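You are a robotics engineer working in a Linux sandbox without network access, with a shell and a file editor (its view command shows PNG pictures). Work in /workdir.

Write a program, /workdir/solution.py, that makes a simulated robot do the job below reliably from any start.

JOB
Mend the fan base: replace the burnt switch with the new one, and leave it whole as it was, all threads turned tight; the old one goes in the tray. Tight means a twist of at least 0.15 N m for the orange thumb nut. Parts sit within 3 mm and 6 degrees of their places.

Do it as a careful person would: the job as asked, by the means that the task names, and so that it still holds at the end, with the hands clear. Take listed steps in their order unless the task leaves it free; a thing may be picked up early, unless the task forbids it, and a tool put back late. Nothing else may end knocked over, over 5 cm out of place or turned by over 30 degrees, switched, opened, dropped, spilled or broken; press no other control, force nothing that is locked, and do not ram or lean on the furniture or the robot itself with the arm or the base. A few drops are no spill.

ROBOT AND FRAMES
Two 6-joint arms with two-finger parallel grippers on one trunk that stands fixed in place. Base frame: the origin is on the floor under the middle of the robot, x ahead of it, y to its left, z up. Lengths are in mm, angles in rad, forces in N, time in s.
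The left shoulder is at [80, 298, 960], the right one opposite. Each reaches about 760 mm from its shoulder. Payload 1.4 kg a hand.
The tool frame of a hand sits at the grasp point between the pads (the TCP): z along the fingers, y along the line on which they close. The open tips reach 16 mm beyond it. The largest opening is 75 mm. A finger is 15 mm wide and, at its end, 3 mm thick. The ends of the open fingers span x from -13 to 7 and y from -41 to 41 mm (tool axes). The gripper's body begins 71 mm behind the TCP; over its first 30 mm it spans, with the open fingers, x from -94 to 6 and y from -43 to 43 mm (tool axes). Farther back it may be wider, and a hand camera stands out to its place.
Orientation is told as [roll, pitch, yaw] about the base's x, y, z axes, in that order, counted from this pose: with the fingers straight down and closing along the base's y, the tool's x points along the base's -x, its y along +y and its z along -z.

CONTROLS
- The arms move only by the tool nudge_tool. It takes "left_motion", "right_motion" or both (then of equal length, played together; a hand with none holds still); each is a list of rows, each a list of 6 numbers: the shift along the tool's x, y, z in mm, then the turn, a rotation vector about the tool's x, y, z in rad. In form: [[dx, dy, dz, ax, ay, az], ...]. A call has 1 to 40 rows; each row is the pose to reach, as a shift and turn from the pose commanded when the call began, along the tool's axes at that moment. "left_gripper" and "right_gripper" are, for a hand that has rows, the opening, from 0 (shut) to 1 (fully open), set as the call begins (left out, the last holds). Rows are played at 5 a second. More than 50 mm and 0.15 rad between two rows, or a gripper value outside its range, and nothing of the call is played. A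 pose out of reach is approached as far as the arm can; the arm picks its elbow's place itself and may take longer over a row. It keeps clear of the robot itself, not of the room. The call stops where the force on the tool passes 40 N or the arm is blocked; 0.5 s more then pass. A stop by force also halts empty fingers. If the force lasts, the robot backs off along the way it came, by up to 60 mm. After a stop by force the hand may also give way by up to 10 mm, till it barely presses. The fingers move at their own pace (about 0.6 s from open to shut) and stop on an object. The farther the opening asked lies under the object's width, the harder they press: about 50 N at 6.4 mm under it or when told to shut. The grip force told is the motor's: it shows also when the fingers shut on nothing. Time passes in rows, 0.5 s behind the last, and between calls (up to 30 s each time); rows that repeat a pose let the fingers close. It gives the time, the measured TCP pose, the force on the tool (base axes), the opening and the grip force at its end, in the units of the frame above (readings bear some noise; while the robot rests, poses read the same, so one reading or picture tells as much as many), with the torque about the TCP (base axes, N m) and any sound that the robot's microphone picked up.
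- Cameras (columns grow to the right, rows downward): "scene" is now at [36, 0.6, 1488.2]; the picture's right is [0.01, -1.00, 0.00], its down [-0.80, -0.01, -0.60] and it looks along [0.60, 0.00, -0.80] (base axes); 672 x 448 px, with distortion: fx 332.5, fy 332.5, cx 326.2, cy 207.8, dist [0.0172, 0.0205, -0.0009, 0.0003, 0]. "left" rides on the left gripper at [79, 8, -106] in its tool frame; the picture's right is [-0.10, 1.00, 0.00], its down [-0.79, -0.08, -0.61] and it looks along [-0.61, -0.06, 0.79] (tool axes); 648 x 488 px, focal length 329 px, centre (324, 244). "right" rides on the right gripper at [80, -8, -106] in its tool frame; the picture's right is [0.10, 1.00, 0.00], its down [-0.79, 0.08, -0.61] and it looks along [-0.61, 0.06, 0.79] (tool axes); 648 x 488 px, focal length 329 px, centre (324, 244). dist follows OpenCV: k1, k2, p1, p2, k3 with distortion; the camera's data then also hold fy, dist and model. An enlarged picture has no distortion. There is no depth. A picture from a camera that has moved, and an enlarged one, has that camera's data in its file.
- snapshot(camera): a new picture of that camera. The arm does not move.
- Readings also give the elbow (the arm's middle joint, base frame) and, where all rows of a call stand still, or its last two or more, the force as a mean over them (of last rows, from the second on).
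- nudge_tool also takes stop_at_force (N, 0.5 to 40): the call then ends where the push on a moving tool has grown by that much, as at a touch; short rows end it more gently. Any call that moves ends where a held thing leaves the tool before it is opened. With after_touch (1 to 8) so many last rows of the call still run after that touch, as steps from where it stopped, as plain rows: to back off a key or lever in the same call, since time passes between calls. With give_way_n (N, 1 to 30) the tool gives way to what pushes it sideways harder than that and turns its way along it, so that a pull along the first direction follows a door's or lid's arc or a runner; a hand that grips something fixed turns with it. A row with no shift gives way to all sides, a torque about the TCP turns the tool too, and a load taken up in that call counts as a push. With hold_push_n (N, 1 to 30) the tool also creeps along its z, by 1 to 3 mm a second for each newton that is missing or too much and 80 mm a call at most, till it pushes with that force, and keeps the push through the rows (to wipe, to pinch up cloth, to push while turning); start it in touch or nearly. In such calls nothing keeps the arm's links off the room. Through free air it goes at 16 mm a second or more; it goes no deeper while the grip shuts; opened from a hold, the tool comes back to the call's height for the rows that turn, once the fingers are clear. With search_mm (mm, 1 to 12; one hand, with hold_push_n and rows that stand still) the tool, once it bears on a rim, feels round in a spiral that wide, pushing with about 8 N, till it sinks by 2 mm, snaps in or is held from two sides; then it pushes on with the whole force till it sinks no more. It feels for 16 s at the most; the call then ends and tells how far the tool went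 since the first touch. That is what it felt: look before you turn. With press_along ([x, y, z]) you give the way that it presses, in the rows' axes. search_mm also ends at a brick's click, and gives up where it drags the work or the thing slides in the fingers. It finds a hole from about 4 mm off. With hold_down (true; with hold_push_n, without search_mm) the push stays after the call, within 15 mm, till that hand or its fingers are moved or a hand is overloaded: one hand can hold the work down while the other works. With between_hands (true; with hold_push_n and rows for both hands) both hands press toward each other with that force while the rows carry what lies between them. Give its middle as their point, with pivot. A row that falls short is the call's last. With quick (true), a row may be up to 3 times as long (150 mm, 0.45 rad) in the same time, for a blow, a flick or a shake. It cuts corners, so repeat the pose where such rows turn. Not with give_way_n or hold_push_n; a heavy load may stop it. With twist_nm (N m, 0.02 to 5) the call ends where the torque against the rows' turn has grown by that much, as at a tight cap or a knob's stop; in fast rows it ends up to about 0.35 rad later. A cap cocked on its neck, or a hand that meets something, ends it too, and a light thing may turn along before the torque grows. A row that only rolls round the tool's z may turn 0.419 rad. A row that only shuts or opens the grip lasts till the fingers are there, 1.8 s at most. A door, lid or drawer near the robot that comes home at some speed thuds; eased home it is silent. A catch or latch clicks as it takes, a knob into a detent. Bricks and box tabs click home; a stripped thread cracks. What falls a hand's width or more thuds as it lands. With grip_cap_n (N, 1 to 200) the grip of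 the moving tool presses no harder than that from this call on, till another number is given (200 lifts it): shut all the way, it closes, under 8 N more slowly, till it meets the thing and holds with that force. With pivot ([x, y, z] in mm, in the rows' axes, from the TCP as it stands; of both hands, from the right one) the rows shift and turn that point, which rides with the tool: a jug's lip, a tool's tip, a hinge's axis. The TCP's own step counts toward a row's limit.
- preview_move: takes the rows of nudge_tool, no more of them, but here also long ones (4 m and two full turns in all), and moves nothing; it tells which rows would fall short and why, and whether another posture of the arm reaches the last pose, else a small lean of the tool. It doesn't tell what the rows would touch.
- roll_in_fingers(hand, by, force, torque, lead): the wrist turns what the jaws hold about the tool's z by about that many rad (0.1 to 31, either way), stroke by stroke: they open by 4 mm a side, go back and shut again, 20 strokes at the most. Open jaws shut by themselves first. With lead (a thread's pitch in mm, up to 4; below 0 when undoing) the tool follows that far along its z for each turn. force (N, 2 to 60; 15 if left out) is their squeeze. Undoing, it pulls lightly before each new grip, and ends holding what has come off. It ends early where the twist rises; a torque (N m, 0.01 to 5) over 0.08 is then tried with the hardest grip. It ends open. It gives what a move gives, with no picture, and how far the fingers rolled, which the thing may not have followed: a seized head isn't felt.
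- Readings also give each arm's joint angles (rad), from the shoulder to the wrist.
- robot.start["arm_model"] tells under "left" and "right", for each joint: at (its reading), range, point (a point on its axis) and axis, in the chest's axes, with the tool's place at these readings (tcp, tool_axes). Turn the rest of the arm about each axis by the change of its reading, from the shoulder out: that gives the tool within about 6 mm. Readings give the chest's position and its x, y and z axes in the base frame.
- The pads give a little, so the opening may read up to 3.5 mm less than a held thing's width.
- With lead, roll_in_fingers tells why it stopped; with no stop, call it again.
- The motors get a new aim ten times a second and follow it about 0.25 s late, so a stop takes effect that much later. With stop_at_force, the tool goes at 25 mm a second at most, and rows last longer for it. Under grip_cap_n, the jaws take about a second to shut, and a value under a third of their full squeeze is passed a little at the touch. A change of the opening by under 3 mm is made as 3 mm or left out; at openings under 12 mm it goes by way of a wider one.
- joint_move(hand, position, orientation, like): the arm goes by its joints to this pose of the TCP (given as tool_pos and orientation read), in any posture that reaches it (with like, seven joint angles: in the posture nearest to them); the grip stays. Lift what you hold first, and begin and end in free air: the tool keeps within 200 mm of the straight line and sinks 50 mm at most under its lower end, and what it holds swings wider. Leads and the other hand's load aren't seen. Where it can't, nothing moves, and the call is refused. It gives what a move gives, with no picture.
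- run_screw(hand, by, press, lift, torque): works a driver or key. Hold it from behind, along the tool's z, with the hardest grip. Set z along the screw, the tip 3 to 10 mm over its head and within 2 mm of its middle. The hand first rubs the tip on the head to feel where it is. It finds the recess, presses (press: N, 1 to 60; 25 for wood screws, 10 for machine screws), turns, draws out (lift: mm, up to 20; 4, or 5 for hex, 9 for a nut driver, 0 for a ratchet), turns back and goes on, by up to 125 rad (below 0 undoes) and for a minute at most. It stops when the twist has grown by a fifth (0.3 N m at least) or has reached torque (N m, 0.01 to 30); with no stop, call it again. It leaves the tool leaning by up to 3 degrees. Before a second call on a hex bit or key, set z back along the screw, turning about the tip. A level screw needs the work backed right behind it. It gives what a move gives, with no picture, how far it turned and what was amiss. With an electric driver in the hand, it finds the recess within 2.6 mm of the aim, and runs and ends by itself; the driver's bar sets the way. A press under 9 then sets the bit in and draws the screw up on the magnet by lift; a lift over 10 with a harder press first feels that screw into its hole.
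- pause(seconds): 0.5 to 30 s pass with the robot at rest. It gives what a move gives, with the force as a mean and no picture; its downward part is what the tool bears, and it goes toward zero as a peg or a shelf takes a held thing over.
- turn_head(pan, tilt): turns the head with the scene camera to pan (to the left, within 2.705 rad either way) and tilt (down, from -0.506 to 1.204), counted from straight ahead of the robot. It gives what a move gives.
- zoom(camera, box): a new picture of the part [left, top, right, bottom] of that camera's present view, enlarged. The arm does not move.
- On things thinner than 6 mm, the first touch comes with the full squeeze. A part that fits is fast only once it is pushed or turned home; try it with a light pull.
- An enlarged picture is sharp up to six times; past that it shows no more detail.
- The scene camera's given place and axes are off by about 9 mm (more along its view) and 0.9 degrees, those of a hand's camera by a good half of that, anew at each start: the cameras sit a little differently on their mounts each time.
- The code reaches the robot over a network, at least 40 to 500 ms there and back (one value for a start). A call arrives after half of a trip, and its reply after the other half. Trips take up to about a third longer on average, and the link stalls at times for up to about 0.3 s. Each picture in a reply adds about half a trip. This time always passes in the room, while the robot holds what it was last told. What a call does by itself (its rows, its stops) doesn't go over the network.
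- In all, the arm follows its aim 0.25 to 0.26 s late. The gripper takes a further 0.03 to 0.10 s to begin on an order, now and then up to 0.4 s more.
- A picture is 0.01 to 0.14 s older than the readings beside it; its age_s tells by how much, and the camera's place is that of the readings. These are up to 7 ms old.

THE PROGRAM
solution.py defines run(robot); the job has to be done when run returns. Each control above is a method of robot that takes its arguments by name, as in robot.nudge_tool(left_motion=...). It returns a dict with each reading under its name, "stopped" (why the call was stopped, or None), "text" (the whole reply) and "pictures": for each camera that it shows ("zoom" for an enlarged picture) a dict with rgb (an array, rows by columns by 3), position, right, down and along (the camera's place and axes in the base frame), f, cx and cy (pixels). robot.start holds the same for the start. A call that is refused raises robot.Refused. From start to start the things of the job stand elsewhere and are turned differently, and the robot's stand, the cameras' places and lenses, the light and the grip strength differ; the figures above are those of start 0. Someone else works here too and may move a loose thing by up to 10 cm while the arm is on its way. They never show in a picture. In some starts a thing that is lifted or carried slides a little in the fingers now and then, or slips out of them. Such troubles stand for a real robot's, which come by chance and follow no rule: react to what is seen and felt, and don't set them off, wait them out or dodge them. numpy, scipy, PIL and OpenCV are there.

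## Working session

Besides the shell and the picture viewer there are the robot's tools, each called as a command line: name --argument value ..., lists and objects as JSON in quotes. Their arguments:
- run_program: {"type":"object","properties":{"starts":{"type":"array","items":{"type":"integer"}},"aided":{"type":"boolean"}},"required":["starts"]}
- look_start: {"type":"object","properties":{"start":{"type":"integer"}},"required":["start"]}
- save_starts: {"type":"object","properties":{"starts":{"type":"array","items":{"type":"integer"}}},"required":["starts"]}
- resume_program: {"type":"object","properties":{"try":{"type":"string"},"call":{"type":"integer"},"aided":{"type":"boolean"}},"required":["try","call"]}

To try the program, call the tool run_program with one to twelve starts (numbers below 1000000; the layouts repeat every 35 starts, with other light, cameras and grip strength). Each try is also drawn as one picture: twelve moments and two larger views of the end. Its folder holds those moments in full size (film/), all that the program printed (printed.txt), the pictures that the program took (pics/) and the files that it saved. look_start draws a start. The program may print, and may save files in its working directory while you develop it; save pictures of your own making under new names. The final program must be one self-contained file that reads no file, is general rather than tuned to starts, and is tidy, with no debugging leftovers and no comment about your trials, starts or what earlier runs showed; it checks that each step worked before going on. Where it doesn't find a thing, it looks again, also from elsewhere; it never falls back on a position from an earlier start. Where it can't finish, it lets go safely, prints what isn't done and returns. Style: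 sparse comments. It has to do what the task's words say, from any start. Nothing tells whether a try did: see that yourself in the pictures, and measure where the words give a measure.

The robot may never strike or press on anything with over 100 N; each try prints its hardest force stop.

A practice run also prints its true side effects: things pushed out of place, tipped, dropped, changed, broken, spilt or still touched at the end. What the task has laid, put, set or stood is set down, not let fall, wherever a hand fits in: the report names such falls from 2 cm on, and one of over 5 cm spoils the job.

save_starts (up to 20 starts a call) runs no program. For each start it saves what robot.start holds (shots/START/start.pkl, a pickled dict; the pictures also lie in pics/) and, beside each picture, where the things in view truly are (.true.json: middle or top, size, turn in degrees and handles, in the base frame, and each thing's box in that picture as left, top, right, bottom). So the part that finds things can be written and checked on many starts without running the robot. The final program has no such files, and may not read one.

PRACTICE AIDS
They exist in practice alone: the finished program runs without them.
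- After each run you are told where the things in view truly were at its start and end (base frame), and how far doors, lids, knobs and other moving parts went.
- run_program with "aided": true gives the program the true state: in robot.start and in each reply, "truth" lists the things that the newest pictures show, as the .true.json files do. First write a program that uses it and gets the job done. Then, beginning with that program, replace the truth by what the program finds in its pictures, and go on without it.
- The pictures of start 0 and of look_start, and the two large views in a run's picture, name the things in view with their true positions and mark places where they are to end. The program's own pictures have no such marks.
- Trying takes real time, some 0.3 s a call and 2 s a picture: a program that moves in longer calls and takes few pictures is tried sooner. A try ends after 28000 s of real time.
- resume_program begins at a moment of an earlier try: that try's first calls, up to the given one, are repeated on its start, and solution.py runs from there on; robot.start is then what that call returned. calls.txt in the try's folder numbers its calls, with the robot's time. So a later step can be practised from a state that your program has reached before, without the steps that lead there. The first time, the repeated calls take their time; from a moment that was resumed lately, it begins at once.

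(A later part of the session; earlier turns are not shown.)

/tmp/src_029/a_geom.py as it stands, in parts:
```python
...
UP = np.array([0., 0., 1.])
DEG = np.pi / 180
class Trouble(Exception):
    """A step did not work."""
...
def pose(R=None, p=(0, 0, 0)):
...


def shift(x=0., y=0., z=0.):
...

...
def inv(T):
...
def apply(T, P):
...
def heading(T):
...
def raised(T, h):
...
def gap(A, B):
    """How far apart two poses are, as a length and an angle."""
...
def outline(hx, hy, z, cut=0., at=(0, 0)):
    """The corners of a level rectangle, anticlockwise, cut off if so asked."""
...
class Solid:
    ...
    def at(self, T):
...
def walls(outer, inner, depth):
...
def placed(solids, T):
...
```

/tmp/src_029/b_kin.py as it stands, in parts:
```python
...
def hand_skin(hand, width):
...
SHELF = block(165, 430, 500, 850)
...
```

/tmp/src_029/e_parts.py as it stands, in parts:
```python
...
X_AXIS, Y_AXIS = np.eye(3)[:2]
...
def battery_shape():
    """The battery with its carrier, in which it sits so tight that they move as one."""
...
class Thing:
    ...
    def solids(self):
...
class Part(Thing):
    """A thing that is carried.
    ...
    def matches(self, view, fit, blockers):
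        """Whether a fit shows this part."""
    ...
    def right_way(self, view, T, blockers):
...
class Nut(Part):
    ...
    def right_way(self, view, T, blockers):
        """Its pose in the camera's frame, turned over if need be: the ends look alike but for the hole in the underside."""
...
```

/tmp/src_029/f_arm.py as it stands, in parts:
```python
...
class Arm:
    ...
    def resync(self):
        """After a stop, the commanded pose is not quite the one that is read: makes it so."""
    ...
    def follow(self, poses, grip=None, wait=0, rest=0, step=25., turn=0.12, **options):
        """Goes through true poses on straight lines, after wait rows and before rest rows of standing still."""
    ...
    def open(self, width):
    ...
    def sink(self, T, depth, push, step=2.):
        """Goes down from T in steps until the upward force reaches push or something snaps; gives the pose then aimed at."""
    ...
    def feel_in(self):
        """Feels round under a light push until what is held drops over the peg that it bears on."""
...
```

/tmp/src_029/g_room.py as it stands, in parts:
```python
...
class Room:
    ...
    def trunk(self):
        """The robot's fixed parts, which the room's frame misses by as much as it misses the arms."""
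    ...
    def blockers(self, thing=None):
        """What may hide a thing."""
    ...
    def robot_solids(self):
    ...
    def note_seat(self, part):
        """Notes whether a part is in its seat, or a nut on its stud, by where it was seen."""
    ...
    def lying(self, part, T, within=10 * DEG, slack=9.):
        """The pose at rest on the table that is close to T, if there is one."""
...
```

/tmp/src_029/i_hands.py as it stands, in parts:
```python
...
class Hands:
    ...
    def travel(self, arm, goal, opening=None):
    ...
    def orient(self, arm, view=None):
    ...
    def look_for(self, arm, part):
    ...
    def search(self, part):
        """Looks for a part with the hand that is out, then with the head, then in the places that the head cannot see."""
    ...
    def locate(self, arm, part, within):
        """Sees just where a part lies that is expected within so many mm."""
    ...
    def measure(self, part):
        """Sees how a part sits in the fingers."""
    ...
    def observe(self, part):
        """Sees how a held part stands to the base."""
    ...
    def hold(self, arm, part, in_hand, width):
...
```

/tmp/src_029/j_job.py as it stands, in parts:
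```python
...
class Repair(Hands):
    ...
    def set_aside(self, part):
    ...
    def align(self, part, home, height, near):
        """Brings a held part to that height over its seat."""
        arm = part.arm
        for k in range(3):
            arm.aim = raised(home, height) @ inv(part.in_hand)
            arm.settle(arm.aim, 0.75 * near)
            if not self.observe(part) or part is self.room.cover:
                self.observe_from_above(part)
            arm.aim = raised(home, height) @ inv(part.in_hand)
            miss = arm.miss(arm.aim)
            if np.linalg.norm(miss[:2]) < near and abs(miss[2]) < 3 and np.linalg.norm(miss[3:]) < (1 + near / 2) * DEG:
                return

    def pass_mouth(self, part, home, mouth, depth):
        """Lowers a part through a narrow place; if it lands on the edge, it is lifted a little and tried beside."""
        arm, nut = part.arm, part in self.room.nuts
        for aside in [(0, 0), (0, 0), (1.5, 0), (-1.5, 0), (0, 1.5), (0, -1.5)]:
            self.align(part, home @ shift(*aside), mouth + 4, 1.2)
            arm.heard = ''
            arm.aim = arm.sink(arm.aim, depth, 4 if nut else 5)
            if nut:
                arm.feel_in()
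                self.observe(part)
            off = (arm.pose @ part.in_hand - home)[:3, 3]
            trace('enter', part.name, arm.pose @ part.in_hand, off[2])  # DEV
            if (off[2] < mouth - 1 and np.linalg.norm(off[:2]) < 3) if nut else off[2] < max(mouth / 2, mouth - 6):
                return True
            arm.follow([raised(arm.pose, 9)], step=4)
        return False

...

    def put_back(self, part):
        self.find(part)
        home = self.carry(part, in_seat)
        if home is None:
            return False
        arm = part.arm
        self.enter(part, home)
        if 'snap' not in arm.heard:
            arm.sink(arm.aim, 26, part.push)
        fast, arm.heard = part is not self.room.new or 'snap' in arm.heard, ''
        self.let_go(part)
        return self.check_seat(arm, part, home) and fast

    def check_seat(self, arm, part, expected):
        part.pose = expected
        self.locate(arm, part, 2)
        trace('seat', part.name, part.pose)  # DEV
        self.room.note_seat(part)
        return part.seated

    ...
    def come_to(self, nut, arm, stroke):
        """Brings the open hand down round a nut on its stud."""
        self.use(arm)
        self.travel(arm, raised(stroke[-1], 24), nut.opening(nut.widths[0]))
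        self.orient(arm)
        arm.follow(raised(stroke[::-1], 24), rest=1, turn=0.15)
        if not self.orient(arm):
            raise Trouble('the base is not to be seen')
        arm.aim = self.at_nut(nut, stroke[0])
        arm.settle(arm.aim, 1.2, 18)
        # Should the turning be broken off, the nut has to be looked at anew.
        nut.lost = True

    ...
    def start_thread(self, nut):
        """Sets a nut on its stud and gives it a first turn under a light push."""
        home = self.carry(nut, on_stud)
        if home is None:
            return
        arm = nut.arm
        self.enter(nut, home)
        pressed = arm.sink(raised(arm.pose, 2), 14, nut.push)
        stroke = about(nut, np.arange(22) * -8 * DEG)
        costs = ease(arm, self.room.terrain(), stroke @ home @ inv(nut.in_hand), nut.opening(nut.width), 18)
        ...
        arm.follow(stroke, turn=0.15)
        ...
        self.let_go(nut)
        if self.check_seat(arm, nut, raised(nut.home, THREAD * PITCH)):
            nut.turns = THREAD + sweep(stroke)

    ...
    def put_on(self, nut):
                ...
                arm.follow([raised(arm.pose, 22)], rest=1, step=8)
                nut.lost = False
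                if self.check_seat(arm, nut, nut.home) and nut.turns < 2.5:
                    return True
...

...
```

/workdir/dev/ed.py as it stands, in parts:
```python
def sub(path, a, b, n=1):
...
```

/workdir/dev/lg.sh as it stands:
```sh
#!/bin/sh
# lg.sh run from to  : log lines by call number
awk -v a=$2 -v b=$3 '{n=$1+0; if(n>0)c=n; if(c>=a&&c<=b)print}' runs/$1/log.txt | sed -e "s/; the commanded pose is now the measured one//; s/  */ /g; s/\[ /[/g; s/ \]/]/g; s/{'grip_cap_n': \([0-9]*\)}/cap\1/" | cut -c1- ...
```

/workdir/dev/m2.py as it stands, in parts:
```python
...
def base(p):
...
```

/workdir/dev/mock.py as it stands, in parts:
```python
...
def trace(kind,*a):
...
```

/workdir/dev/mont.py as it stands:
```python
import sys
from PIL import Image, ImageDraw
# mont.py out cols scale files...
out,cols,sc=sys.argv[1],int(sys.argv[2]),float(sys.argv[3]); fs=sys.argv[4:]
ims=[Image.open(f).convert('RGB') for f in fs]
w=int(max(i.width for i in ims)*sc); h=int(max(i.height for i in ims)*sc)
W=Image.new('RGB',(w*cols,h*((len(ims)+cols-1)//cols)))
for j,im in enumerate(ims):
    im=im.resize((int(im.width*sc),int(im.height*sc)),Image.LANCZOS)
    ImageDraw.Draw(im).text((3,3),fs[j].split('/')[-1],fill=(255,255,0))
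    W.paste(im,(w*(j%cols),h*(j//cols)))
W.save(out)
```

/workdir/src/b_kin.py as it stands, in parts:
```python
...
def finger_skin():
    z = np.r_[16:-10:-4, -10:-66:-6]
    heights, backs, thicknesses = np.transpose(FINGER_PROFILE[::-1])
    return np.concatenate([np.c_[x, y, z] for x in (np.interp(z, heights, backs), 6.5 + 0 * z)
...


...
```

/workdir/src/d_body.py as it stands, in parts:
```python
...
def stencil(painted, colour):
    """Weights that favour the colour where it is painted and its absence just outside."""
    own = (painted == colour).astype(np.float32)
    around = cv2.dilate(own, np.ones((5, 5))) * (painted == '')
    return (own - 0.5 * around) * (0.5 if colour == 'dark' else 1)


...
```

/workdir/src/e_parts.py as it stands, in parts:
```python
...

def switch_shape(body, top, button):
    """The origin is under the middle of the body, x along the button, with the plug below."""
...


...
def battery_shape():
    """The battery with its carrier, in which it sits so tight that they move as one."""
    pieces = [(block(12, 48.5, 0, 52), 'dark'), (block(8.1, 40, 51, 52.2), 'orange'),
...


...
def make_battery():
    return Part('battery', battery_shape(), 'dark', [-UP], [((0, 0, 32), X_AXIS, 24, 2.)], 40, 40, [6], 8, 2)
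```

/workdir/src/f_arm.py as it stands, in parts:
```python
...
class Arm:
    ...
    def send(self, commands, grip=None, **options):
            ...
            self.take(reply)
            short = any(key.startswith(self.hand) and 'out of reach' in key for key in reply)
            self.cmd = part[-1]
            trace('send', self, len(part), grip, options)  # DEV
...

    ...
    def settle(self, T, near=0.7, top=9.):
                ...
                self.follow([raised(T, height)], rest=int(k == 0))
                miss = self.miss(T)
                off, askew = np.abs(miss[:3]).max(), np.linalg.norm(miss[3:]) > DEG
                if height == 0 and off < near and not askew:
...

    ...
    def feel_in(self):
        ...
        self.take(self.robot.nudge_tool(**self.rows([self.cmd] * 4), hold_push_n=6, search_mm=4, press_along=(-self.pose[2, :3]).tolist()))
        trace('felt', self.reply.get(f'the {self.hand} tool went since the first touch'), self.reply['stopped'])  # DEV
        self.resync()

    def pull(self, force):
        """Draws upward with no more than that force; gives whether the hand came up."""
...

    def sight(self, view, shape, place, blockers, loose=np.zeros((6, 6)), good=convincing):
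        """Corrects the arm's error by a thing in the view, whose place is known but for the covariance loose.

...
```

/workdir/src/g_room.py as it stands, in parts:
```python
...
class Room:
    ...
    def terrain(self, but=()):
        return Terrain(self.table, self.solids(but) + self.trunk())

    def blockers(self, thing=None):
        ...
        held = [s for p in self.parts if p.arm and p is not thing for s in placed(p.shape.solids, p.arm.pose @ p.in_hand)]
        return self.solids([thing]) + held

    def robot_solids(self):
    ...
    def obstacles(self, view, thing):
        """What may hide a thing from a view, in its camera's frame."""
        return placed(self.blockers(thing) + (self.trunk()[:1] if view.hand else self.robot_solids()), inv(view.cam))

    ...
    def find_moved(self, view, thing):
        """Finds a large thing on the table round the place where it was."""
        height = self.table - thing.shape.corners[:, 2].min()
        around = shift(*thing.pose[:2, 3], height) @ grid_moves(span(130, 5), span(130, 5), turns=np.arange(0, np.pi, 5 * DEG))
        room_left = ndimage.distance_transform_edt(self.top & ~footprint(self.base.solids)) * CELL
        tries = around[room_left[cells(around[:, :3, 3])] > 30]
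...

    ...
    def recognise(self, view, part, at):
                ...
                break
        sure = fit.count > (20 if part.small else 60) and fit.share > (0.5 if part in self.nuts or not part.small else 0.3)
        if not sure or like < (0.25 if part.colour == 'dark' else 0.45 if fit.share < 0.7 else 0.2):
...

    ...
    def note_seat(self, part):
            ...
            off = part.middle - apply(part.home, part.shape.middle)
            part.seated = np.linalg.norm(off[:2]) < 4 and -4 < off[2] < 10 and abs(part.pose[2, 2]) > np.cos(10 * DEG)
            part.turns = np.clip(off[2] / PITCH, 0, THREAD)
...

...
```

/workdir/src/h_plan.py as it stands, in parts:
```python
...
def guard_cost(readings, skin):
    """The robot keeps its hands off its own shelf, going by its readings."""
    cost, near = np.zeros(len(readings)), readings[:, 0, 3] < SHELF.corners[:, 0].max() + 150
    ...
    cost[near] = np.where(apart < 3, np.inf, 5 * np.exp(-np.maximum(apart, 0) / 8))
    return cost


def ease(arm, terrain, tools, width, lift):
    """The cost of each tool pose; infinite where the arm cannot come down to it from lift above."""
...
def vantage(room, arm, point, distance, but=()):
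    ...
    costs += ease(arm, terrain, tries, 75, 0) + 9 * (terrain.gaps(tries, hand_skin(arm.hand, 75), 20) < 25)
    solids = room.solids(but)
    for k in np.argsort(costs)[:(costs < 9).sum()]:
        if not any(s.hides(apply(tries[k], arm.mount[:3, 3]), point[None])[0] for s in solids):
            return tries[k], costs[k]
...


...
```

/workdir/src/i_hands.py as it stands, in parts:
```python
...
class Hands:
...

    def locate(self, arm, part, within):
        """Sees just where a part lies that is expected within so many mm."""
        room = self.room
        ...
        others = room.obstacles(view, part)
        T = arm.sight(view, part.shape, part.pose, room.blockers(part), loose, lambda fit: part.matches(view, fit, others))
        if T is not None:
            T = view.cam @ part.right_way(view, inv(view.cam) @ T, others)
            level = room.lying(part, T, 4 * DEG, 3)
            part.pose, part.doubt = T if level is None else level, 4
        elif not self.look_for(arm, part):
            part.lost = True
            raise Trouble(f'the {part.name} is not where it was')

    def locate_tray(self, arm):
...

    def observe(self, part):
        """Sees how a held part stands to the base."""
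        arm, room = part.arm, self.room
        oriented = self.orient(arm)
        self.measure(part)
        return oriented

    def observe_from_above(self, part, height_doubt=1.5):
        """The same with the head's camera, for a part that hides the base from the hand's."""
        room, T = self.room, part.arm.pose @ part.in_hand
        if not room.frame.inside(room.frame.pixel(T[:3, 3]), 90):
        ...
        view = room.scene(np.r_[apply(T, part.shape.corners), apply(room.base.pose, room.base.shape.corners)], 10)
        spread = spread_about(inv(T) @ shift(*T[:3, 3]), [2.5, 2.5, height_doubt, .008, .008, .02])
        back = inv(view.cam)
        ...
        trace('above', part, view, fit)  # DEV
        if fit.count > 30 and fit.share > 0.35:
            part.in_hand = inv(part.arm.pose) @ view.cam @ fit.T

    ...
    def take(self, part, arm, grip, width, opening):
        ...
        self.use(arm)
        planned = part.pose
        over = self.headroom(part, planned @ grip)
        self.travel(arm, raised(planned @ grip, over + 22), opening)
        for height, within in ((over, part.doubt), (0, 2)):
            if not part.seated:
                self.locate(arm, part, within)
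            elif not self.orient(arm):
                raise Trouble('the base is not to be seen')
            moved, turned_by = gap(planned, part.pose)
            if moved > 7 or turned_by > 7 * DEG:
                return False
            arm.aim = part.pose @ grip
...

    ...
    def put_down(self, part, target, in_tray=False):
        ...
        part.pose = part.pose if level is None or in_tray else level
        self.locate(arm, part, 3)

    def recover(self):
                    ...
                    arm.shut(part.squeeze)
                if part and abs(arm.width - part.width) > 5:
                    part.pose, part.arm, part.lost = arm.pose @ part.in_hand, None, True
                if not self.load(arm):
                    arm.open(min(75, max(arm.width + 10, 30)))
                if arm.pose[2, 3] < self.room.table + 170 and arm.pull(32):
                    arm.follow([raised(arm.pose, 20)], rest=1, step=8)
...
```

View /tmp/a.png

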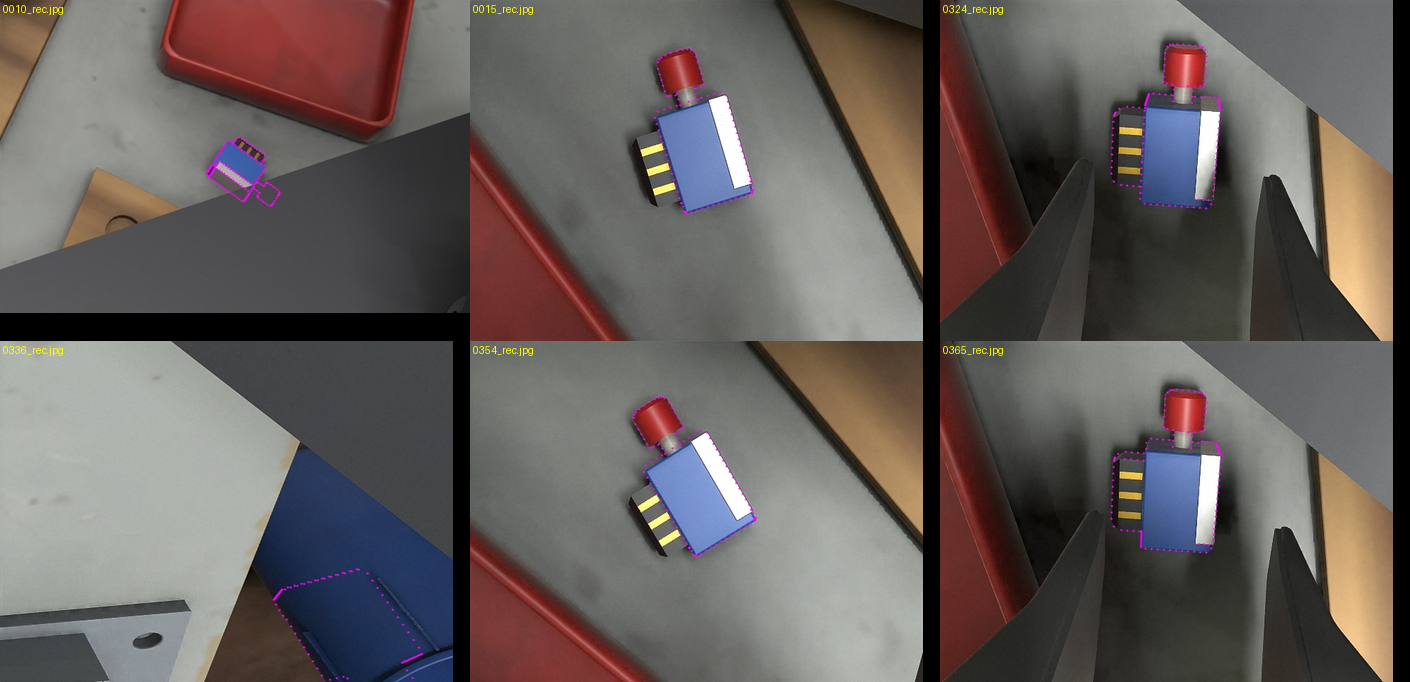

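```bash
cd /workdir; R=runs/029_start40/ov; python dev/mont.py /tmp/a.png 3 0.7 $R/0327_sight.jpg $R/0333_sight.jpg runs/029_start50/ov/$(ls runs/029_start50/ov | grep "029[0-9]_sight" | tail -1); sh dev/lg.sh 029_start50 292 300 150 | grep -v " n[0-9]"; cat src/c_vis.py
```

```text
 292 PLAN new switch from [-166.5 -11.5 8.2] tilt 90.0 yaw 141.8 right width 23.3 37.3 roll 0 lean 0 cost 15.3 stops
 296 sight fan base 0.61 87 change [2.5 -3.6 -3.6] [-0.21 0.05 -0.43]
 297 sight new switch 0.33 43 change [-1.1 1.6 0.9] [-0.05 0.01 -0.34]
 297 likeness 0.25
 298 sight fan base 0.6 85 change [0. 0.1 -0.1] [0.04 -0.03 0.02]
 299 recognise new switch 0.61 0.14 
 299 TROUBLE the new switch is not where it was


# ---------------------------------------------------------------- pictures

LAYERS = {'grey': lambda r, g, b: (r + g + b) / 3, 'dark': lambda r, g, b: -np.maximum(np.maximum(r, g), b),
          'pale': lambda r, g, b: np.minimum(r, b), 'orange': lambda r, g, b: r - b, 'blue': lambda r, g, b: b - r,
          'red': lambda r, g, b: r - g}


def ratio(a, b):
    return (a - b) / (a + b + 8)


TINTS = {'blue': lambda r, g, b, white: (ratio(b, r) - 0.16) / 0.07,
         'red': lambda r, g, b, white: (ratio(r, g) - ratio(g, b) - 0.16) / 0.08,
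         'orange': lambda r, g, b, white: np.maximum(np.minimum(ratio(g, b) - 0.28, ratio(r, g) - 0.06),
                                                     np.minimum(ratio(r, b) - 0.14, -0.001)) / 0.05,
         'dark': lambda r, g, b, white: (0.5 - np.maximum(r, b) / white) / 0.15}


class View:
    """A picture. told is the camera's place as the robot gives it, cam the best estimate of it."""

    def __init__(self, pic, earlier=None):
        self.rgb = np.ascontiguousarray(pic['rgb'])
        self.f, self.c = float(pic['f']), np.array([pic['cx'], pic['cy']], float) - 0.5
        if pic.get('dist') is not None:
            lens = np.array([[self.f, 0, self.c[0]], [0, pic.get('fy', self.f), self.c[1]], [0, 0, 1]])
            flat = lens.copy()
            flat[1, 1] = self.f
            maps = cv2.initUndistortRectifyMap(lens, np.array(pic['dist'], float), None, flat, self.rgb.shape[1::-1], cv2.CV_32FC1)
            self.rgb = cv2.remap(self.rgb, *maps, cv2.INTER_LINEAR, borderMode=cv2.BORDER_REPLICATE)
        self.h, self.w = self.rgb.shape[:2]
        self.channels = cv2.GaussianBlur(self.rgb.astype(np.float32), (0, 0), 0.7).transpose(2, 0, 1)
        self.white = max(np.percentile(self.channels.max(0), 85), 0.8 * earlier.white if earlier else 1)
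        axes = np.c_[pic['right'], pic['down'], pic['along']]
        self.told = pose(Rotation.from_matrix(axes).as_matrix(), pic['position'])
        self.cam = self.told
        self.hand = []
        self.cache = {}

    def project(self, Pc):
        Pc = np.asarray(Pc, float)
        return Pc[..., :2] / np.maximum(Pc[..., 2:], 1.) * self.f + self.c

    def pixel(self, P):
        return self.project(apply(inv(self.cam), P))

    def rays(self, uv):
        uv = (np.asarray(uv, float) - self.c) / self.f
        return np.concatenate([uv, np.ones(uv.shape[:-1] + (1,))], -1)

    def on_plane(self, uv, z):
        d = self.rays(uv) @ self.cam[:3, :3].T
        return self.cam[:3, 3] + d * ((z - self.cam[2, 3]) / np.minimum(d[..., 2:], -1e-3))

    def inside(self, uv, margin=2):
        return (uv > margin).all(-1) & (uv < np.array([self.w, self.h]) - 1 - margin).all(-1)

    def shows(self, Pc, blockers=()):
        """Which points, given in the camera's frame, are in plain sight."""
        seen = self.inside(self.project(Pc)) & (Pc[:, 2] > 10)
        for s in self.hand:
            seen &= ~s.hides(np.zeros(3), Pc, 0.5)
        for s in blockers:
            seen &= ~s.hides(np.zeros(3), Pc, -0.3)
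        return seen

    def box(self, P, margin):
        """The part of the picture to enlarge so that it shows these points, with a margin in mm."""
        Pc = apply(inv(self.cam), P)
        uv, size = self.project(Pc), np.array([self.w, self.h])
        share = (np.ptp(uv, axis=0) + 2 * margin * self.f / max(Pc[:, 2].min(), 50)) / size
        half = size * np.clip(share.max(), 1 / 6, 1) / 2
        middle = np.clip((uv.min(0) + uv.max(0)) / 2, half, size - half)
        return [int(round(x)) for x in np.r_[middle - half, middle + half]]

    def layer(self, name):
        if name not in self.cache:
            self.cache[name] = LAYERS[name](*self.channels)
        return self.cache[name]

    def tint(self, name):
        """From -1 to 1, how surely each pixel has this colour."""
        if (name,) not in self.cache:
            self.cache[name, ] = np.clip(TINTS[name](*self.channels, self.white), -1, 1).astype(np.float32)
        return self.cache[name, ]

    def mask(self, solids, grow=0):
        """The pixels that solids in the room cover."""
        mask = np.zeros((self.h, self.w), np.uint8)
        for s in placed(solids, inv(self.cam)):
            if s.corners[:, 2].min() > 1:
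                cv2.fillConvexPoly(mask, cv2.convexHull(self.project(s.corners).round().astype(np.int32)), 1)
            else:
                coarse = np.moveaxis(np.mgrid[0:self.h:4, 0:self.w:4][::-1], 0, 2) + 1.5
                mask |= cv2.resize(np.isfinite(s.entry(np.zeros(3), self.rays(coarse))).astype(np.uint8), (self.w, self.h))
        return cv2.dilate(mask, np.ones((2 * grow + 1,) * 2, np.uint8)) > 0

    def slopes(self, name, blur):
        if (name, blur) not in self.cache:
            im = cv2.GaussianBlur(self.layer(name), (0, 0), blur)
            g = np.dstack([cv2.Sobel(im, cv2.CV_32F, 1, 0), cv2.Sobel(im, cv2.CV_32F, 0, 1)]) * (blur / 8)
            self.cache[name, blur] = g / (np.linalg.norm(g, axis=2, keepdims=True) + 4)
        return self.cache[name, blur]

    def sample(self, name, uv):
        uv = np.asarray(uv, np.float32)
        flat = uv.reshape(-1, uv.shape[-2], 2)
        return cv2.remap(self.layer(name), flat[..., 0], flat[..., 1], cv2.INTER_LINEAR,
                         borderMode=cv2.BORDER_REPLICATE).reshape(uv.shape[:-1])


class Edges:
    """Points along a thing's edges: place, direction, the side on which the layer is higher, and that layer."""

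    def __init__(self):
        self.P, self.D, self.B, self.layer = np.zeros((0, 3)), np.zeros((0, 3)), np.zeros((0, 3)), np.zeros(0, 'U6')

    def add(self, P, D, B, layer):
        self.P = np.r_[self.P, P]
        self.D = np.r_[self.D, np.broadcast_to(D, P.shape)]
        self.B = np.r_[self.B, np.broadcast_to(B, P.shape)]
        self.layer = np.r_[self.layer, np.broadcast_to(layer, len(P))]
        return self

    def line(self, a, b, high=(0, 0, 0), layer='grey', n=8):
        a, b = np.array(a, float), np.array(b, float)
        t = (np.arange(n)[:, None] + 0.75) / (n + 0.5)
        return self.add(a + (b - a) * t, unit(b - a), np.array(high, float), layer)

    def loop(self, corners, inward, layer='grey', step=4.):
        """A level outline; inward is 1 if the inside is higher, -1 if lower, 0 if it may be either."""
        for a, b in zip(corners, np.roll(corners, -1, 0)):
            self.line(a, b, inward * np.cross(UP, unit(b - a)), layer, max(2, int(np.linalg.norm(b - a) / step + 0.3)))
        return self

    def ring(self, middle, r, inward, layer='grey', n=24):
        a = np.arange(n) * 2 * np.pi / n
        out = np.c_[np.cos(a), np.sin(a), 0 * a]
        return self.add(middle + r * out, np.cross(UP, out), -inward * out, layer)

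    def join(self, other, T=np.eye(4)):
        return self.add(apply(T, other.P), other.D @ T[:3, :3].T, other.B @ T[:3, :3].T, other.layer)

    def only(self, keep):
        return Edges().add(self.P[keep], self.D[keep], self.B[keep], self.layer[keep])

    def thinned(self, most):
        return self.only(np.arange(len(self.P)) % (1 + len(self.P) // most) == 0)

    def seen(self, view, T, blockers=()):
        """The part in plain sight, with the thing at T and the blockers in the camera's frame."""
        return self.only(view.shows(apply(T, self.P), blockers))


def edge_normals(view, e, T):
    Pc = apply(T, e.P)
    t = view.project(Pc + e.D @ T[:3, :3].T * 0.1) - view.project(Pc)
    return np.c_[-t[:, 1], t[:, 0]] / np.maximum(np.linalg.norm(t, axis=1, keepdims=True), 1e-9)


def edge_motion(view, e, T, n):
    """How far each point moves across its edge in the picture for each part of a twist."""
    Pc = apply(T, e.P)
    G = np.c_[n, -(n * Pc[:, :2]).sum(1) / Pc[:, 2]] * (view.f / Pc[:, 2:]) @ T[:3, :3]
    return np.c_[G, np.cross(e.P, G)]


def match_edges(view, e, T, reach):
    """For each point: the best step in the picture within reach, the edge's normal and a weight."""
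    Pc, n = apply(T, e.P), edge_normals(view, e, T)
    uv, t = view.project(Pc), n[:, ::-1] * [1, -1]
    sign = np.sign(((view.project(Pc + e.B @ T[:3, :3].T * 0.1) - uv) * n).sum(1))[:, None]
    s = span(np.ceil(reach) + 1, 0.5)
    grid = uv[:, None, None] + span(1.5, 1.5)[:, None, None] * t[:, None, None] + s[:, None] * n[:, None, None]
    profile = np.zeros((len(uv), len(s)))
    for name in set(e.layer):
        profile[e.layer == name] = view.sample(name, grid[e.layer == name]).mean(1)
    g, s = profile[:, 2:] - profile[:, :-2], s[1:-1]
    g = np.where(sign == 0, np.abs(g), g * sign) * view.inside(uv)[:, None]
    peak = np.zeros_like(g)
    peak[:, 1:-1] = g[:, 1:-1] * ((g[:, 1:-1] >= g[:, :-2]) & (g[:, 1:-1] > g[:, 2:]) & (g[:, 1:-1] > 2))
    i, j = np.arange(len(g)), np.argmax(np.sqrt(np.abs(peak)) * np.exp(-0.5 * (s / reach) ** 2), 1)
    top, j = peak[i, j], np.clip(j, 1, len(s) - 2)
    a, b, c = g[i, j - 1], g[i, j], g[i, j + 1]
    off = s[j] + np.clip(0.25 * (a - c) / np.minimum(a - 2 * b + c, -1e-6), -0.5, 0.5)
    return uv + n * off[:, None], n, top / (top + 8.)


class Fit:
    """Moves a model (T takes it to the camera's frame) onto the picture's edges.

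    spread is the covariance of the twist from the pose that was expected."""

    def __init__(self, view, e, T, reaches, spread, expected=None):
        expected = T if expected is None else expected
        stiff = np.linalg.inv(np.diag(np.square(spread)) if np.ndim(spread) == 1 else spread)
        self.T, self.share, self.count, self.info = T, 0., 0, np.zeros((6, 6))
        if len(e.P) < 6:
            return
        for reach in reaches:
            q, n, w = match_edges(view, e, T, reach)
            scale = max(0.5, reach / 3)
            for _ in range(3):
                r = ((view.project(apply(T, e.P)) - q) * n).sum(1)
                J = edge_motion(view, e, T, n)
                weight = w / (1 + (r / scale) ** 2) ** 2 / (4 * scale ** 2)
                self.info = J.T @ (J * weight[:, None])
                T = T @ twist(np.linalg.solve(self.info + stiff, -J.T @ (weight * r) - stiff @ untwist(inv(expected) @ T)))
        self.good = (np.abs(r) < max(0.8, reaches[-1] / 3)) & (w > 0)
        self.T, self.share, self.count = T, self.good.mean(), int(self.good.sum())


def score_poses(view, e, Ts, blur=1.5):
    """How well the model's edges agree with the picture at each of many poses, from 0 to 1."""
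    if len(e.P) == 0:
        return np.zeros(len(Ts))
    scores = []
    P, D, B = (x.astype(np.float32) for x in (e.P, e.D, e.B))
    for chunk in np.array_split(np.asarray(Ts, np.float32), 1 + len(Ts) * max(len(P), 16) // 300000):
        Rt = chunk[:, :3, :3].transpose(0, 2, 1)
        Pc, Dc, Bc = P @ Rt + chunk[:, None, :3, 3], D @ Rt, B @ Rt
        xy = Pc[..., :2] / np.maximum(Pc[..., 2:], 1)
        t = Dc[..., :2] - xy * Dc[..., 2:]
        n = t[..., ::-1] * np.float32([-1, 1]) / (np.linalg.norm(t, axis=2, keepdims=True) + 1e-9)
        sign = np.sign((n * (Bc[..., :2] - xy * Bc[..., 2:])).sum(2))
        uv = (xy * view.f + view.c).astype(np.float32)
        total = 0
        for name in set(e.layer):
            k = e.layer == name
            s = (cv2.remap(view.slopes(name, blur), uv[:, k, 0], uv[:, k, 1], cv2.INTER_LINEAR) * n[:, k]).sum(2)
            total = total + (np.where(sign[:, k] == 0, s, np.maximum(s * sign[:, k], 0)) ** 2).sum(1)
        scores.append(total / len(P))
    return np.concatenate(scores)


def best_pose(view, e, Ts, blur=1.5):
    return Ts[score_poses(view, e.thinned(120), Ts, blur).argmax()]


def finger_edges(width):
    e = Edges()
    for side in (1, -1):
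        flip, out = np.array([1, side, 1]), np.array([0, side, 0])
        for a, b, sign, n in [((5.9, 3.45, 11.9), (5.85, 6.88, -7.1), 1, 10), ((6.23, 8.51, -14.1), (6.21, 19.86, -41.1), 1, 14),
                              ((6.57, 0.03, 16), (-4.64, -0.06, 16), -1, 5), ((-4.64, -0.06, 16), (-17.05, 0, 2.9), -1, 8),
                              ((-17.05, 0, 2.9), (-31.94, 0.94, -14.1), -1, 12)]:
            e.line(a * flip + out * width / 2, b * flip + out * width / 2, sign * out, n=n)
        e.line((6.57, side * (width / 2 + 0.3), 14.9), (6.57, side * (width / 2 + 2.2), 14.9), UP, n=3)
    return e


def find_mount(view, hand, width):
    """Where a hand's camera truly sits in the tool frame, from the outline of the fingers."""
    e, told = finger_edges(width), inv(TOLD_MOUNT[hand])
    T = best_pose(view, e, grid_moves(span(14, 1), span(14, 1), span(24, 3)) @ told)
    fit = Fit(view, e, T, [4, 3, 2, 2], (8, 8, 8, .007, .007, .007), told)
    return inv(fit.T), fit.share
```

View /tmp/a.png

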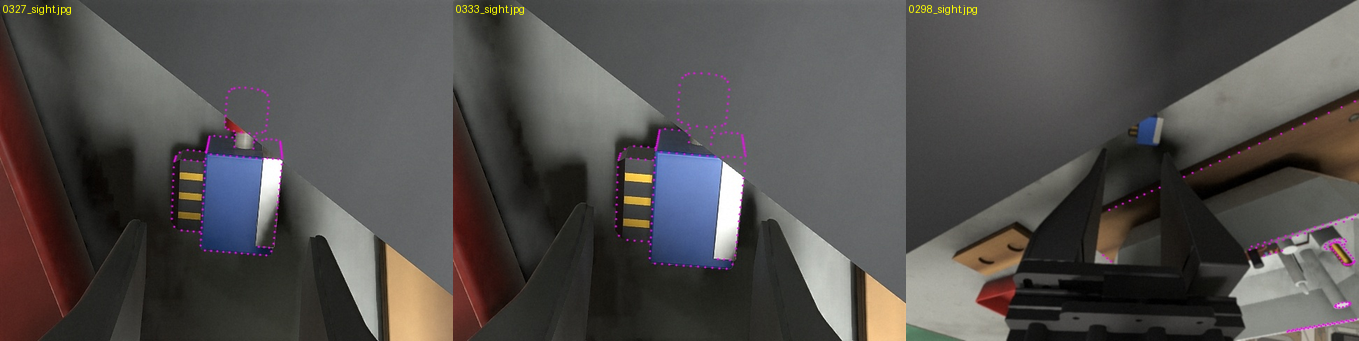

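```bash
cd /workdir; cat dev/ed.py; head -20 src/a_geom.py; grep -n "^def \|^class \|    def " src/a_geom.py; cat > /tmp/e.py <<'F'
exec(open('/workdir/dev/ed.py').read())
# --- parts
sub('e_parts','''    """The battery with its carrier, in which it sits so tight that they move as one."""''','''    """The battery in its carrier. They are moved as one, by the walls of the carrier's pocket."""''')
sub('e_parts','''[((0, 0, 32), X_AXIS, 24, 2.)], 40, 40, [6], 8, 2)''','''[((0, 0, 6), X_AXIS, 30.6, 12.)], 40, 40, [6], 8, 2)''')
sub('e_parts','''def switch_shape(''','''# Thickens the housing's wall for planning, so that it cannot slip between the points that stand for a hand.
LINING = walls(outline(88, 98, 80, 19), outline(72, 82, 80, 12), 62)


def switch_shape(''')
# --- kin
sub('b_kin','''    z = np.r_[16:-10:-4, -10:-66:-6]
''','''    z = np.r_[16:-34:-4, -34:-49:-2.5, -49:-66:-8]
''')
# --- body
sub('d_body','''    """Weights that favour the colour where it is painted and its absence just outside."""
    own = (painted == colour).astype(np.float32)
    around = cv2.dilate(own, np.ones((5, 5))) * (painted == '')
''','''    """Weights that favour the colour where it is painted, and its absence just outside and where grey is."""
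    own = (painted == colour).astype(np.float32)
    around = cv2.dilate(own, np.ones((5, 5))) * (painted == '') + (painted == 'grey') * (colour == 'blue') * 2
''')
# --- arm
sub('f_arm','''            short = any(key.startswith(self.hand) and 'out of reach' in key for key in reply)
''','''            short = any(float(mm) > 2 for mm in re.findall(r'short by ([\\d.]+) mm', reply['text']))
''')
sub('f_arm','''                miss = self.miss(T)
                off, askew''','''                if self.force[2] > 16:
                    raise Trouble(f'the {self.hand} hand has met something on its way down')
                miss = self.miss(T)
                off, askew''')
sub('f_arm','''    def sight(self, view''','''    def amend(self, by):
        """Takes in that the hand is truly that far from where it was thought to be."""
        self.error[6:] += by
        self.doubt[6:, 6:] += np.outer(by, by)

    def sight(self, view''')
# --- room
sub('g_room','''self.solids(but) + self.trunk())''','''self.solids(but) + self.trunk() + placed(LINING, self.base.pose))''')
sub('g_room','''        return self.solids([thing]) + held
''','''        return self.solids([thing]) + held
''')
sub('g_room','''        return placed(self.blockers(thing) + (self.trunk()[:1] if view.hand else self.robot_solids()), inv(view.cam))''',
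'''        shelf = [self.trunk()[0].at(shift(6, 0, 3))]
        return placed(self.blockers(thing) + (shelf if view.hand else self.robot_solids()), inv(view.cam))''')
sub('g_room','''turns=np.arange(0, np.pi, 5 * DEG))
        room_left''','''turns=turns)
        room_left''')
sub('g_room','''        height = self.table - thing.shape.corners[:, 2].min()
''','''        height, turns = self.table - thing.shape.corners[:, 2].min(), heading(thing.pose) + np.arange(-18, 18) * 5 * DEG
''')
sub('g_room','''(0.5 if part in self.nuts or not part.small else 0.3)''','''(0.5 if part in self.nuts or not part.small else 0.4)''')
sub('g_room','''np.linalg.norm(off[:2]) < 4 and -4 < off[2] < 10 and abs(part.pose[2, 2]) > np.cos(10 * DEG)''','''np.linalg.norm(off[:2]) < 4.5 and -4 < off[2] < 11 and abs(part.pose[2, 2]) > np.cos(25 * DEG)''')
# --- plan
sub('h_plan','''    """The robot keeps its hands off its own shelf, going by its readings."""''','''    """The robot keeps its hands off its own shelf, going by its readings; the shelf may also hide what they hold."""''')
sub('h_plan','''    return cost


def ease(''','''    eye, tip = (readings @ [*point, 1] for point in ([80, 0, -106], [8, 0, 12]))
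    crossing = eye + (tip - eye) * (SHELF.corners[:, 2].max() - eye[:, 2:3]) / (tip - eye)[:, 2:3]
    return cost + 1.5 * (near & (crossing[:, 0] < SHELF.corners[:, 0].max() + 5) & (tip[:, 2] < SHELF.corners[:, 2].max()))


def ease(''')
sub('h_plan','''    solids = room.solids(but)
''','''    solids = room.solids(but) + room.trunk()[:1]
''')
sub('h_plan','''point[None])[0] for s in solids)''','''point[None] + 6 * UP)[0] for s in solids)''')
# --- hands
sub('i_hands','''    def locate(self, arm, part, within):
        """Sees just where a part lies that is expected within so many mm."""''','''    def locate(self, arm, part, within):
        """Sees just where a part lies that is expected within so many mm; False if this hand does not see it at all."""''')
sub('i_hands','''        T = arm.sight(view, part.shape, part.pose, room.blockers(part), loose, lambda fit: part.matches(view, fit, others))
        if T is not None:
            T = view.cam @ part.right_way(view, inv(view.cam) @ T, others)
            level = room.lying(part, T, 4 * DEG, 3)
            part.pose, part.doubt = T if level is None else level, 4
        elif not self.look_for(arm, part):
            part.lost = True
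            raise Trouble(f'the {part.name} is not where it was')
''','''        T = arm.sight(view, part.shape, part.pose, placed(others, view.cam), loose, lambda fit: part.matches(view, fit, others))
        if T is None:
            part.lost = not self.look_for(arm, part)
        else:
            T = view.cam @ part.right_way(view, inv(view.cam) @ T, others)
            level = room.lying(part, T, 4 * DEG, 3)
            part.pose, part.doubt, part.lost = T if level is None else level, 4, False
            trace('located', part.name, part.pose)  # DEV
            room.note_seat(part)
        return not part.lost

    def confirm(self, arm, part, within):
        """Sees where a part has been left, from elsewhere if need be."""
        if not self.locate(arm, part, within):
            self.search(part)
''')
sub('i_hands','''    def observe(self, part):
        """Sees how a held part stands to the base."""
        arm, room = part.arm, self.room
        oriented = self.orient(arm)
        self.measure(part)
        return oriented

    def observe_from_above(self, part, height_doubt=1.5):
        """The same with the head's camera, for a part that hides the base from the hand's."""
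''','''    def observe(self, part):
        """Sees how a held part stands to the base."""
        oriented = self.orient(part.arm)
        self.measure(part)
        if not oriented or part is self.room.cover:
            self.observe_from_above(part)

    def observe_from_above(self, part):
        """The same with the head's camera, for a part that hides the base from the hand's."""
''')
sub('i_hands','[2.5, 2.5, height_doubt, .008','[2.5, 2.5, 1.5, .008')
sub('i_hands','''        if fit.count > 30 and fit.share > 0.35:
''','''        if fit.count > 30 and fit.share > 0.45:
            part.arm.amend((view.cam @ fit.T - T)[:3, 3])
''')
sub('i_hands','''        planned = part.pose
''','''        planned, seated = part.pose, part.seated
''')
sub('i_hands','''            if not part.seated:
                self.locate(arm, part, within)
            elif not self.orient(arm):
                raise Trouble('the base is not to be seen')
            moved, turned_by = gap(planned, part.pose)
            if moved > 7 or turned_by > 7 * DEG:
''','''            if not (self.orient(arm) if seated else self.locate(arm, part, within)):
                raise Trouble(f'the {part.name} is not to be seen from the hand')
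            moved, turned_by = gap(planned, part.pose)
            if moved > 7 or turned_by > 7 * DEG or part.seated != seated:
''')
sub('i_hands','''        self.observe(part)
        if in_tray:''','''        self.orient(arm)
        self.measure(part)
        if in_tray:''')
sub('i_hands','''        self.locate(arm, part, 3)
''','''        self.confirm(arm, part, 3)
''')
sub('i_hands','''                if part and abs(arm.width - part.width) > 5:
                    part.pose, part.arm, part.lost = arm.pose @ part.in_hand, None, True
''','''                if part and abs(arm.width - part.width) > 5:
                    part.width = arm.width
                    if arm.width < 10 or not self.measure(part):
                        part.pose, part.arm, part.lost = arm.pose @ part.in_hand, None, True
''')
# --- job
sub('j_job','''            if not self.observe(part) or part is self.room.cover:
                self.observe_from_above(part)
            arm.aim = raised''','''            self.observe(part)
            arm.aim = raised''')
s=open('/workdir/src/j_job.py').read()
a=s.index('    def pass_mouth'); b=s.index('    def put_back')
s=s[:a]+'''    def lower(self, part, home, aside):
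        """Lowers a part through the narrow places over its seat; gives whether it got through."""
        arm, nut, mouth = part.arm, part in self.room.nuts, part.mouths[-1]
        self.align(part, home @ shift(*aside), part.mouths[0] + 4, 1.2)
        arm.heard = ''
        arm.aim = arm.sink(arm.aim, part.mouths[0] + 18, 4 if nut else 5)
        if nut or (part is self.room.cover and (arm.pose @ part.in_hand - home)[2, 3] > mouth / 2):
            arm.feel_in()
            self.measure(part)
        off = (arm.pose @ part.in_hand - home)[:3, 3]
        trace('enter', part.name, arm.pose @ part.in_hand, off[2])  # DEV
        return off[2] < mouth - 1 and np.linalg.norm(off[:2]) < 3 if nut else off[2] < mouth / 2

    def enter(self, part, home):
        """Brings a held part into its seat. One that does not go in is set down, to be gripped anew."""
        arm = part.arm
        self.travel(arm, raised(home, part.lift) @ inv(part.in_hand))
        self.observe(part)
        for aside in [(0, 0), (0, 0), (1.5, 0), (-1.5, 0), (0, 1.5), (0, -1.5)]:
            if self.lower(part, home, aside):
                return
            arm.follow([raised(arm.pose, part.mouths[0] - part.mouths[-1] + 9)], step=4)
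        arm.shunned.append(arm.aim)
        arm.follow([raised(home, part.lift) @ inv(part.in_hand)], rest=1, step=8)
        self.set_aside(part)
        raise Trouble(f'the {part.name} does not go into its seat')

'''+s[b:]
open('/workdir/src/j_job.py','w').write(s)
sub('j_job','''        self.locate(arm, part, 2)
        trace('seat', part.name, part.pose)  # DEV
        self.room.note_seat(part)
''','''        self.confirm(arm, part, 2)
        trace('seat', part.name, part.seated, part.turns)  # DEV
''')
sub('j_job','''                nut.lost = False
                if self.check_seat''','''                if self.check_seat''')
sub('f_arm','''self.reply['stopped'])  # DEV
        self.resync()
''','''self.reply['stopped'])  # DEV
        self.resync()
        self.aim = self.pose
''')
F
python /tmp/e.py; grep -n "import" src/*.py
```

```text
def sub(path, a, b, n=1):
    path='/workdir/src/'+path+'.py' if '/' not in path else path
    s=open(path).read()
    assert s.count(a)>=1, (path,a)
    assert n!=1 or s.count(a)==1, (path,a,s.count(a))
    open(path,'w').write(s.replace(a,b))
"""Replaces the burnt switch of the fan base. Lengths in mm, angles in rad, poses as 4 x 4 matrices."""
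import copy
import itertools

import cv2
import numpy as np
from scipy import ndimage
from scipy.spatial import ConvexHull
from scipy.spatial.transform import Rotation

UP = np.array([0., 0., 1.])
DEG = np.pi / 180


class Trouble(Exception):
    """A step did not work."""


# ---------------------------------------------------------------- geometry

15:class Trouble(Exception):
21:def rot(v):
25:def rotvec(R):
29:def rz(a):
34:def ry(a):
39:def rx(a):
44:def pose(R=None, p=(0, 0, 0)):
52:def shift(x=0., y=0., z=0.):
56:def twist(x):
60:def twists(X):
66:def untwist(T):
70:def inv(T):
74:def adjoint(T):
79:def spread_about(frame, sigmas):
85:def apply(T, P):
89:def unit(v):
93:def wrap(a):
97:def heading(T):
101:def tilt(T):
105:def levelled(T):
109:def turned(T, a):
114:def raised(T, h):
118:def swing(a, b):
125:def gap(A, B):
130:def blend(A, B, t):
134:def between(A, B, step=20., turn=0.1):
140:def span(half, step):
145:def grid_moves(xs=(0,), ys=(0,), zs=(0,), turns=(0,)):
154:def outline(hx, hy, z, cut=0., at=(0, 0)):
161:class Solid:
164:    def __init__(self, corners, planes=None):
170:    def at(self, T):
173:    def distance(self, P):
176:    def entry(self, eye, rays, slack=0.):
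184:    def hides(self, eye, P, slack=0.):
187:    def skin(self, step):
198:def block(hx, hy, z0, z1, at=(0, 0), cut=0.):
202:def post(r, z0, z1, at=(0, 0)):
206:def prism(r, z0, z1, at=(0, 0), bevel=0., n=16):
212:def rod(a, b, r):
216:def walls(outer, inner, depth):
221:def placed(solids, T):
225:def clearance(P, solids, enough=30.):
src/a_geom.py:2:import copy
src/a_geom.py:3:import itertools
src/a_geom.py:5:import cv2
src/a_geom.py:6:import numpy as np
src/a_geom.py:7:from scipy import ndimage
src/a_geom.py:8:from scipy.spatial import ConvexHull
src/a_geom.py:9:from scipy.spatial.transform import Rotation
```

```bash
cd /workdir; sed -i 's/^import itertools$/import itertools\nimport re/' src/a_geom.py; cat dev/mock.py; head -30 dev/t9.py; grep -l "recognise\|hints" dev/t*.py; cat > /tmp/q.py <<'F'
exec(open('/workdir/dev/off.py').read())
for pt,ah in ((6,12),(6,11),(7.5,12),(6,13),(7.5,10.5)):
    p=Part('battery', battery_shape(), 'dark', [-UP], [((0, 0, pt), X_AXIS, 30.6, ah)], 40, 40, [6], 8, 2)
    print(pt,ah,[(int(round(np.degrees(np.arcsin(G[2,0])))),round(apply(G,hand_skin('left',30.6))[:,2].min(),1)) for G,u in zip(p.grips[:36],p.usable) if u and G[2,2]<-0.4])
F
python /tmp/q.py
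```

```text
exec(open('/workdir/dev/lib.py').read())
import time,io,os
src=open('/workdir/dev/devlog.py').read().replace("open('log.txt','w')","io.StringIO()")
exec(src)
DRAW=False
VERB=len(sys.argv)>1 and sys.argv[1]=='v'
notes=[]
def trace(kind,*a):
    if kind=='plan':
        plan,cost,arm,G,w,op=a; T=plan.part.pose@G; var='' if np.abs(plan.part.grips-G).max((1,2)).min()<1e-6 and op==plan.part.opening(w) else 'V'
        notes.append(f"{plan.part.name.split()[0][:4]}:{arm.hand[0]}{var}{np.degrees(np.arcsin(-T[2,0])):.0f}({cost:.1f})")
    elif kind=='place': notes.append(f">{rel(a[1])[0]:.0f},{rel(a[1])[1]:.0f}"+('' if a[2] else '*'))
    elif kind=='trouble': notes.append(f'!!{a[0]}')
def send(s,commands,grip=None,**o):
    s.resting=False; s.cmd=s.reading=commands[-1]; s.rowsum=getattr(s,'rowsum',0)+len(commands)
    if grip is not None: s.width=grip
Arm.send=send
def sink(s,T,depth,push,**k):
    p=next(p for p in ROOM[0].parts if p.arm is s); s.force=np.array([0,0,push+.1]); s.heard='snap'
    d=8 if depth==30 else min(depth,max((s.pose@p.in_hand)[2,3]-p.home[2,3],0))
    s.follow([raised(s.pose,-d)]); return s.pose
Arm.sink=sink
Arm.feel_in=lambda s:None
Arm.relax=lambda s,*a:None
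def orient(s,arm,view=None): arm.fixed_at=arm.pose; return True
Hands.orient=orient
Hands.locate=lambda s,*a:None
Hands.measure=lambda s,*a:True
Hands.observe_from_above=lambda s,*a:True
def grasp(s,arm,part,width): arm.width=width
Hands.check_grip=grasp
Arm.pull=lambda s,f: f>10 or any(n.turns>5.5 and n.lost for n in ROOM[0].nuts)
Hands.locate_tray=lambda s,a:np.eye(4)
Repair.tighten=lambda s,*a:True
_turn=Repair.turn
def turn(s,nut,arm,stroke,f,**k):
    m=_turn(s,nut,arm,stroke,f,**k); return m[:-1] if k and nut.turns<0 else m
Repair.turn=turn
_sf=stroke_for
def stroke_for(room,nut):
    a,st=_sf(room,nut); notes.append(f"{nut.name[:3]}:{a.hand[0]}{np.degrees(np.arcsin(-st[0][2,0])):.0f}/{8*(len(st)-1)}"); return a,st
def truth_of(k):
    tr={}
    for f in glob.glob(f'shots/{k}/pics/*.true.json'):
        d=json.load(open(f)); d=d if isinstance(d,list) else d.get('things',d)
        for t in d: tr[t['name']]=t
    return tr
def room_of(k):
    R=ROOM[0]=Room(FakeRobot(pickle.load(open(f'shots/{k}/start.pkl','rb'))))
    tr=truth_of(k); c=tr['black base cover']; F=pose(rz((c['yaw']+90)*DEG),c['centre'][:2]+[740])
    like=k if k<12 else 5 if c['yaw']<-100 else 0
    restore(R,pickle.load(open(f'runs/016_start{like}/state1.pkl','rb')))
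    E=F@inv(R.base.pose); new=E@R.new.pose
    P=np.dstack(np.meshgrid(MAP_X,MAP_Y,[740.],indexing='ij')).reshape(len(MAP_X),-1,3)
    if k<12:
        back=cells(apply(inv(E),P)); R.bare,R.top=R.bare[back],R.top[back]
        for t in [R.tray,R.leaflet]+R.clutter: t.pose=E@t.pose
    else:
        Q=apply(inv(F),P); R.top=(Q[...,0]>-232)&(Q[...,0]<440)&(Q[...,1]>-590)&(Q[...,1]<610)&(P[...,0]>195)
        R.clutter=[]; R.add_clutter(block(26,55,0,11.5,(-109,-240)).at(F)); R.add_clutter(block(300,100,0,100,(50,-695)).at(F))
        R.tray.pose=pose(rz(tr['tray']['yaw']*DEG),tr['tray']['centre'][:2]+[740])
        lf=tr.get('leaflet'); R.leaflet.pose=pose(rz((lf['yaw']+90)*DEG),lf['centre'][:2]+[740]) if lf else F@shift(240)
        sw=tr['new switch']; new=pose(rz(sw['yaw']*DEG)@rx(np.pi/2*(1 if k%2 else -1))); new[:3,3]=sw['centre']-new[:3,:3]@R.new.shape.middle
        R.bare=R.top&~(np.abs(Q[...,0]-100)<50)*(np.abs(Q[...,1])<110)|R.top&(np.abs(Q[...,1])>110)
    R.set_base(F)
    if k in(3,6): new[:3,3]=tr['new switch']['centre']-new[:3,:3]@R.new.shape.middle
    if k==6: new=shift(*tr['new switch']['centre'])@pose(rz(109*DEG)@ry(-.3)@rx(np.pi/2*np.sign(new[2,1])))@shift(*-R.new.shape.middle)
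    if k in(5,7): new[:3,3]=(tr['new switch']['centre'] if k==5 else [597,115,748.2])-new[:3,:3]@R.new.shape.middle
    R.new.pose=new
    for p in all_parts(R): p.turns=0.; p.reserved=[]
    for A in R.arms:
        A.error[:]=0; A.cmd=A.reading=forward(A.hand,Q_REST); A.resting=True; A.trim=np.zeros(6)
    return R
if __name__=='__main__':
  for k in [int(x) for x in sys.argv[1:] if x.isdigit()] or range(35):
    R=room_of(k)
    if R is None: continue
    J=Repair(R); notes.clear(); t0=time.time()
    J.search=lambda p:setattr(p,'lost',False); R.survey=lambda:None
    try:
        for step in J.steps(): J.insist(*step[1:],tries=5)
    except Trouble as e: notes.append(f'FAILED {e}')
    print(k,R.base.pose[:2,3].round(),' '.join(dict.fromkeys(notes)),f'{time.time()-t0:.0f}s')
exec(open('/workdir/dev/lib.py').read())
np.set_printoptions(precision=1,suppress=True,linewidth=200)
D=pickle.load(open(f'runs/019_start8/fr.pkl','rb'))
q0=np.mean([d[0] for d in D[45:]],0); P0=forward('left',q0)[:3,3]; print(q0.round(2))
for c,a,b,n,F in D[45:66]:
    print(n,'c',((c-q0)*1e3).round(),'lag',((a-c)*1e3).round(),'xyz',forward('left',a)[:3,3]-forward('left',c)[:3,3],'' if b is None else ('creep %s %s'%(((b-a)*1e3).round(),forward('left',b)[:3,3]-forward('left',a)[:3,3])))
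dev/t10.py
dev/t7.py
6 12 [(0, np.float64(2.0)), (10, np.float64(1.1)), (-10, np.float64(1.1))]
6 11 []
7.5 12 [(0, np.float64(3.5)), (10, np.float64(2.6)), (20, np.float64(1.9)), (30, np.float64(1.3)), (-30, np.float64(1.3)), (-20, np.float64(1.9)), (-10, np.float64(2.6))]
6 13 [(0, np.float64(3.0)), (10, np.float64(2.1)), (20, np.float64(1.3)), (-20, np.float64(1.3)), (-10, np.float64(2.1))]
7.5 10.5 [(0, np.float64(2.0)), (10, np.float64(1.1)), (-10, np.float64(1.1))]
```

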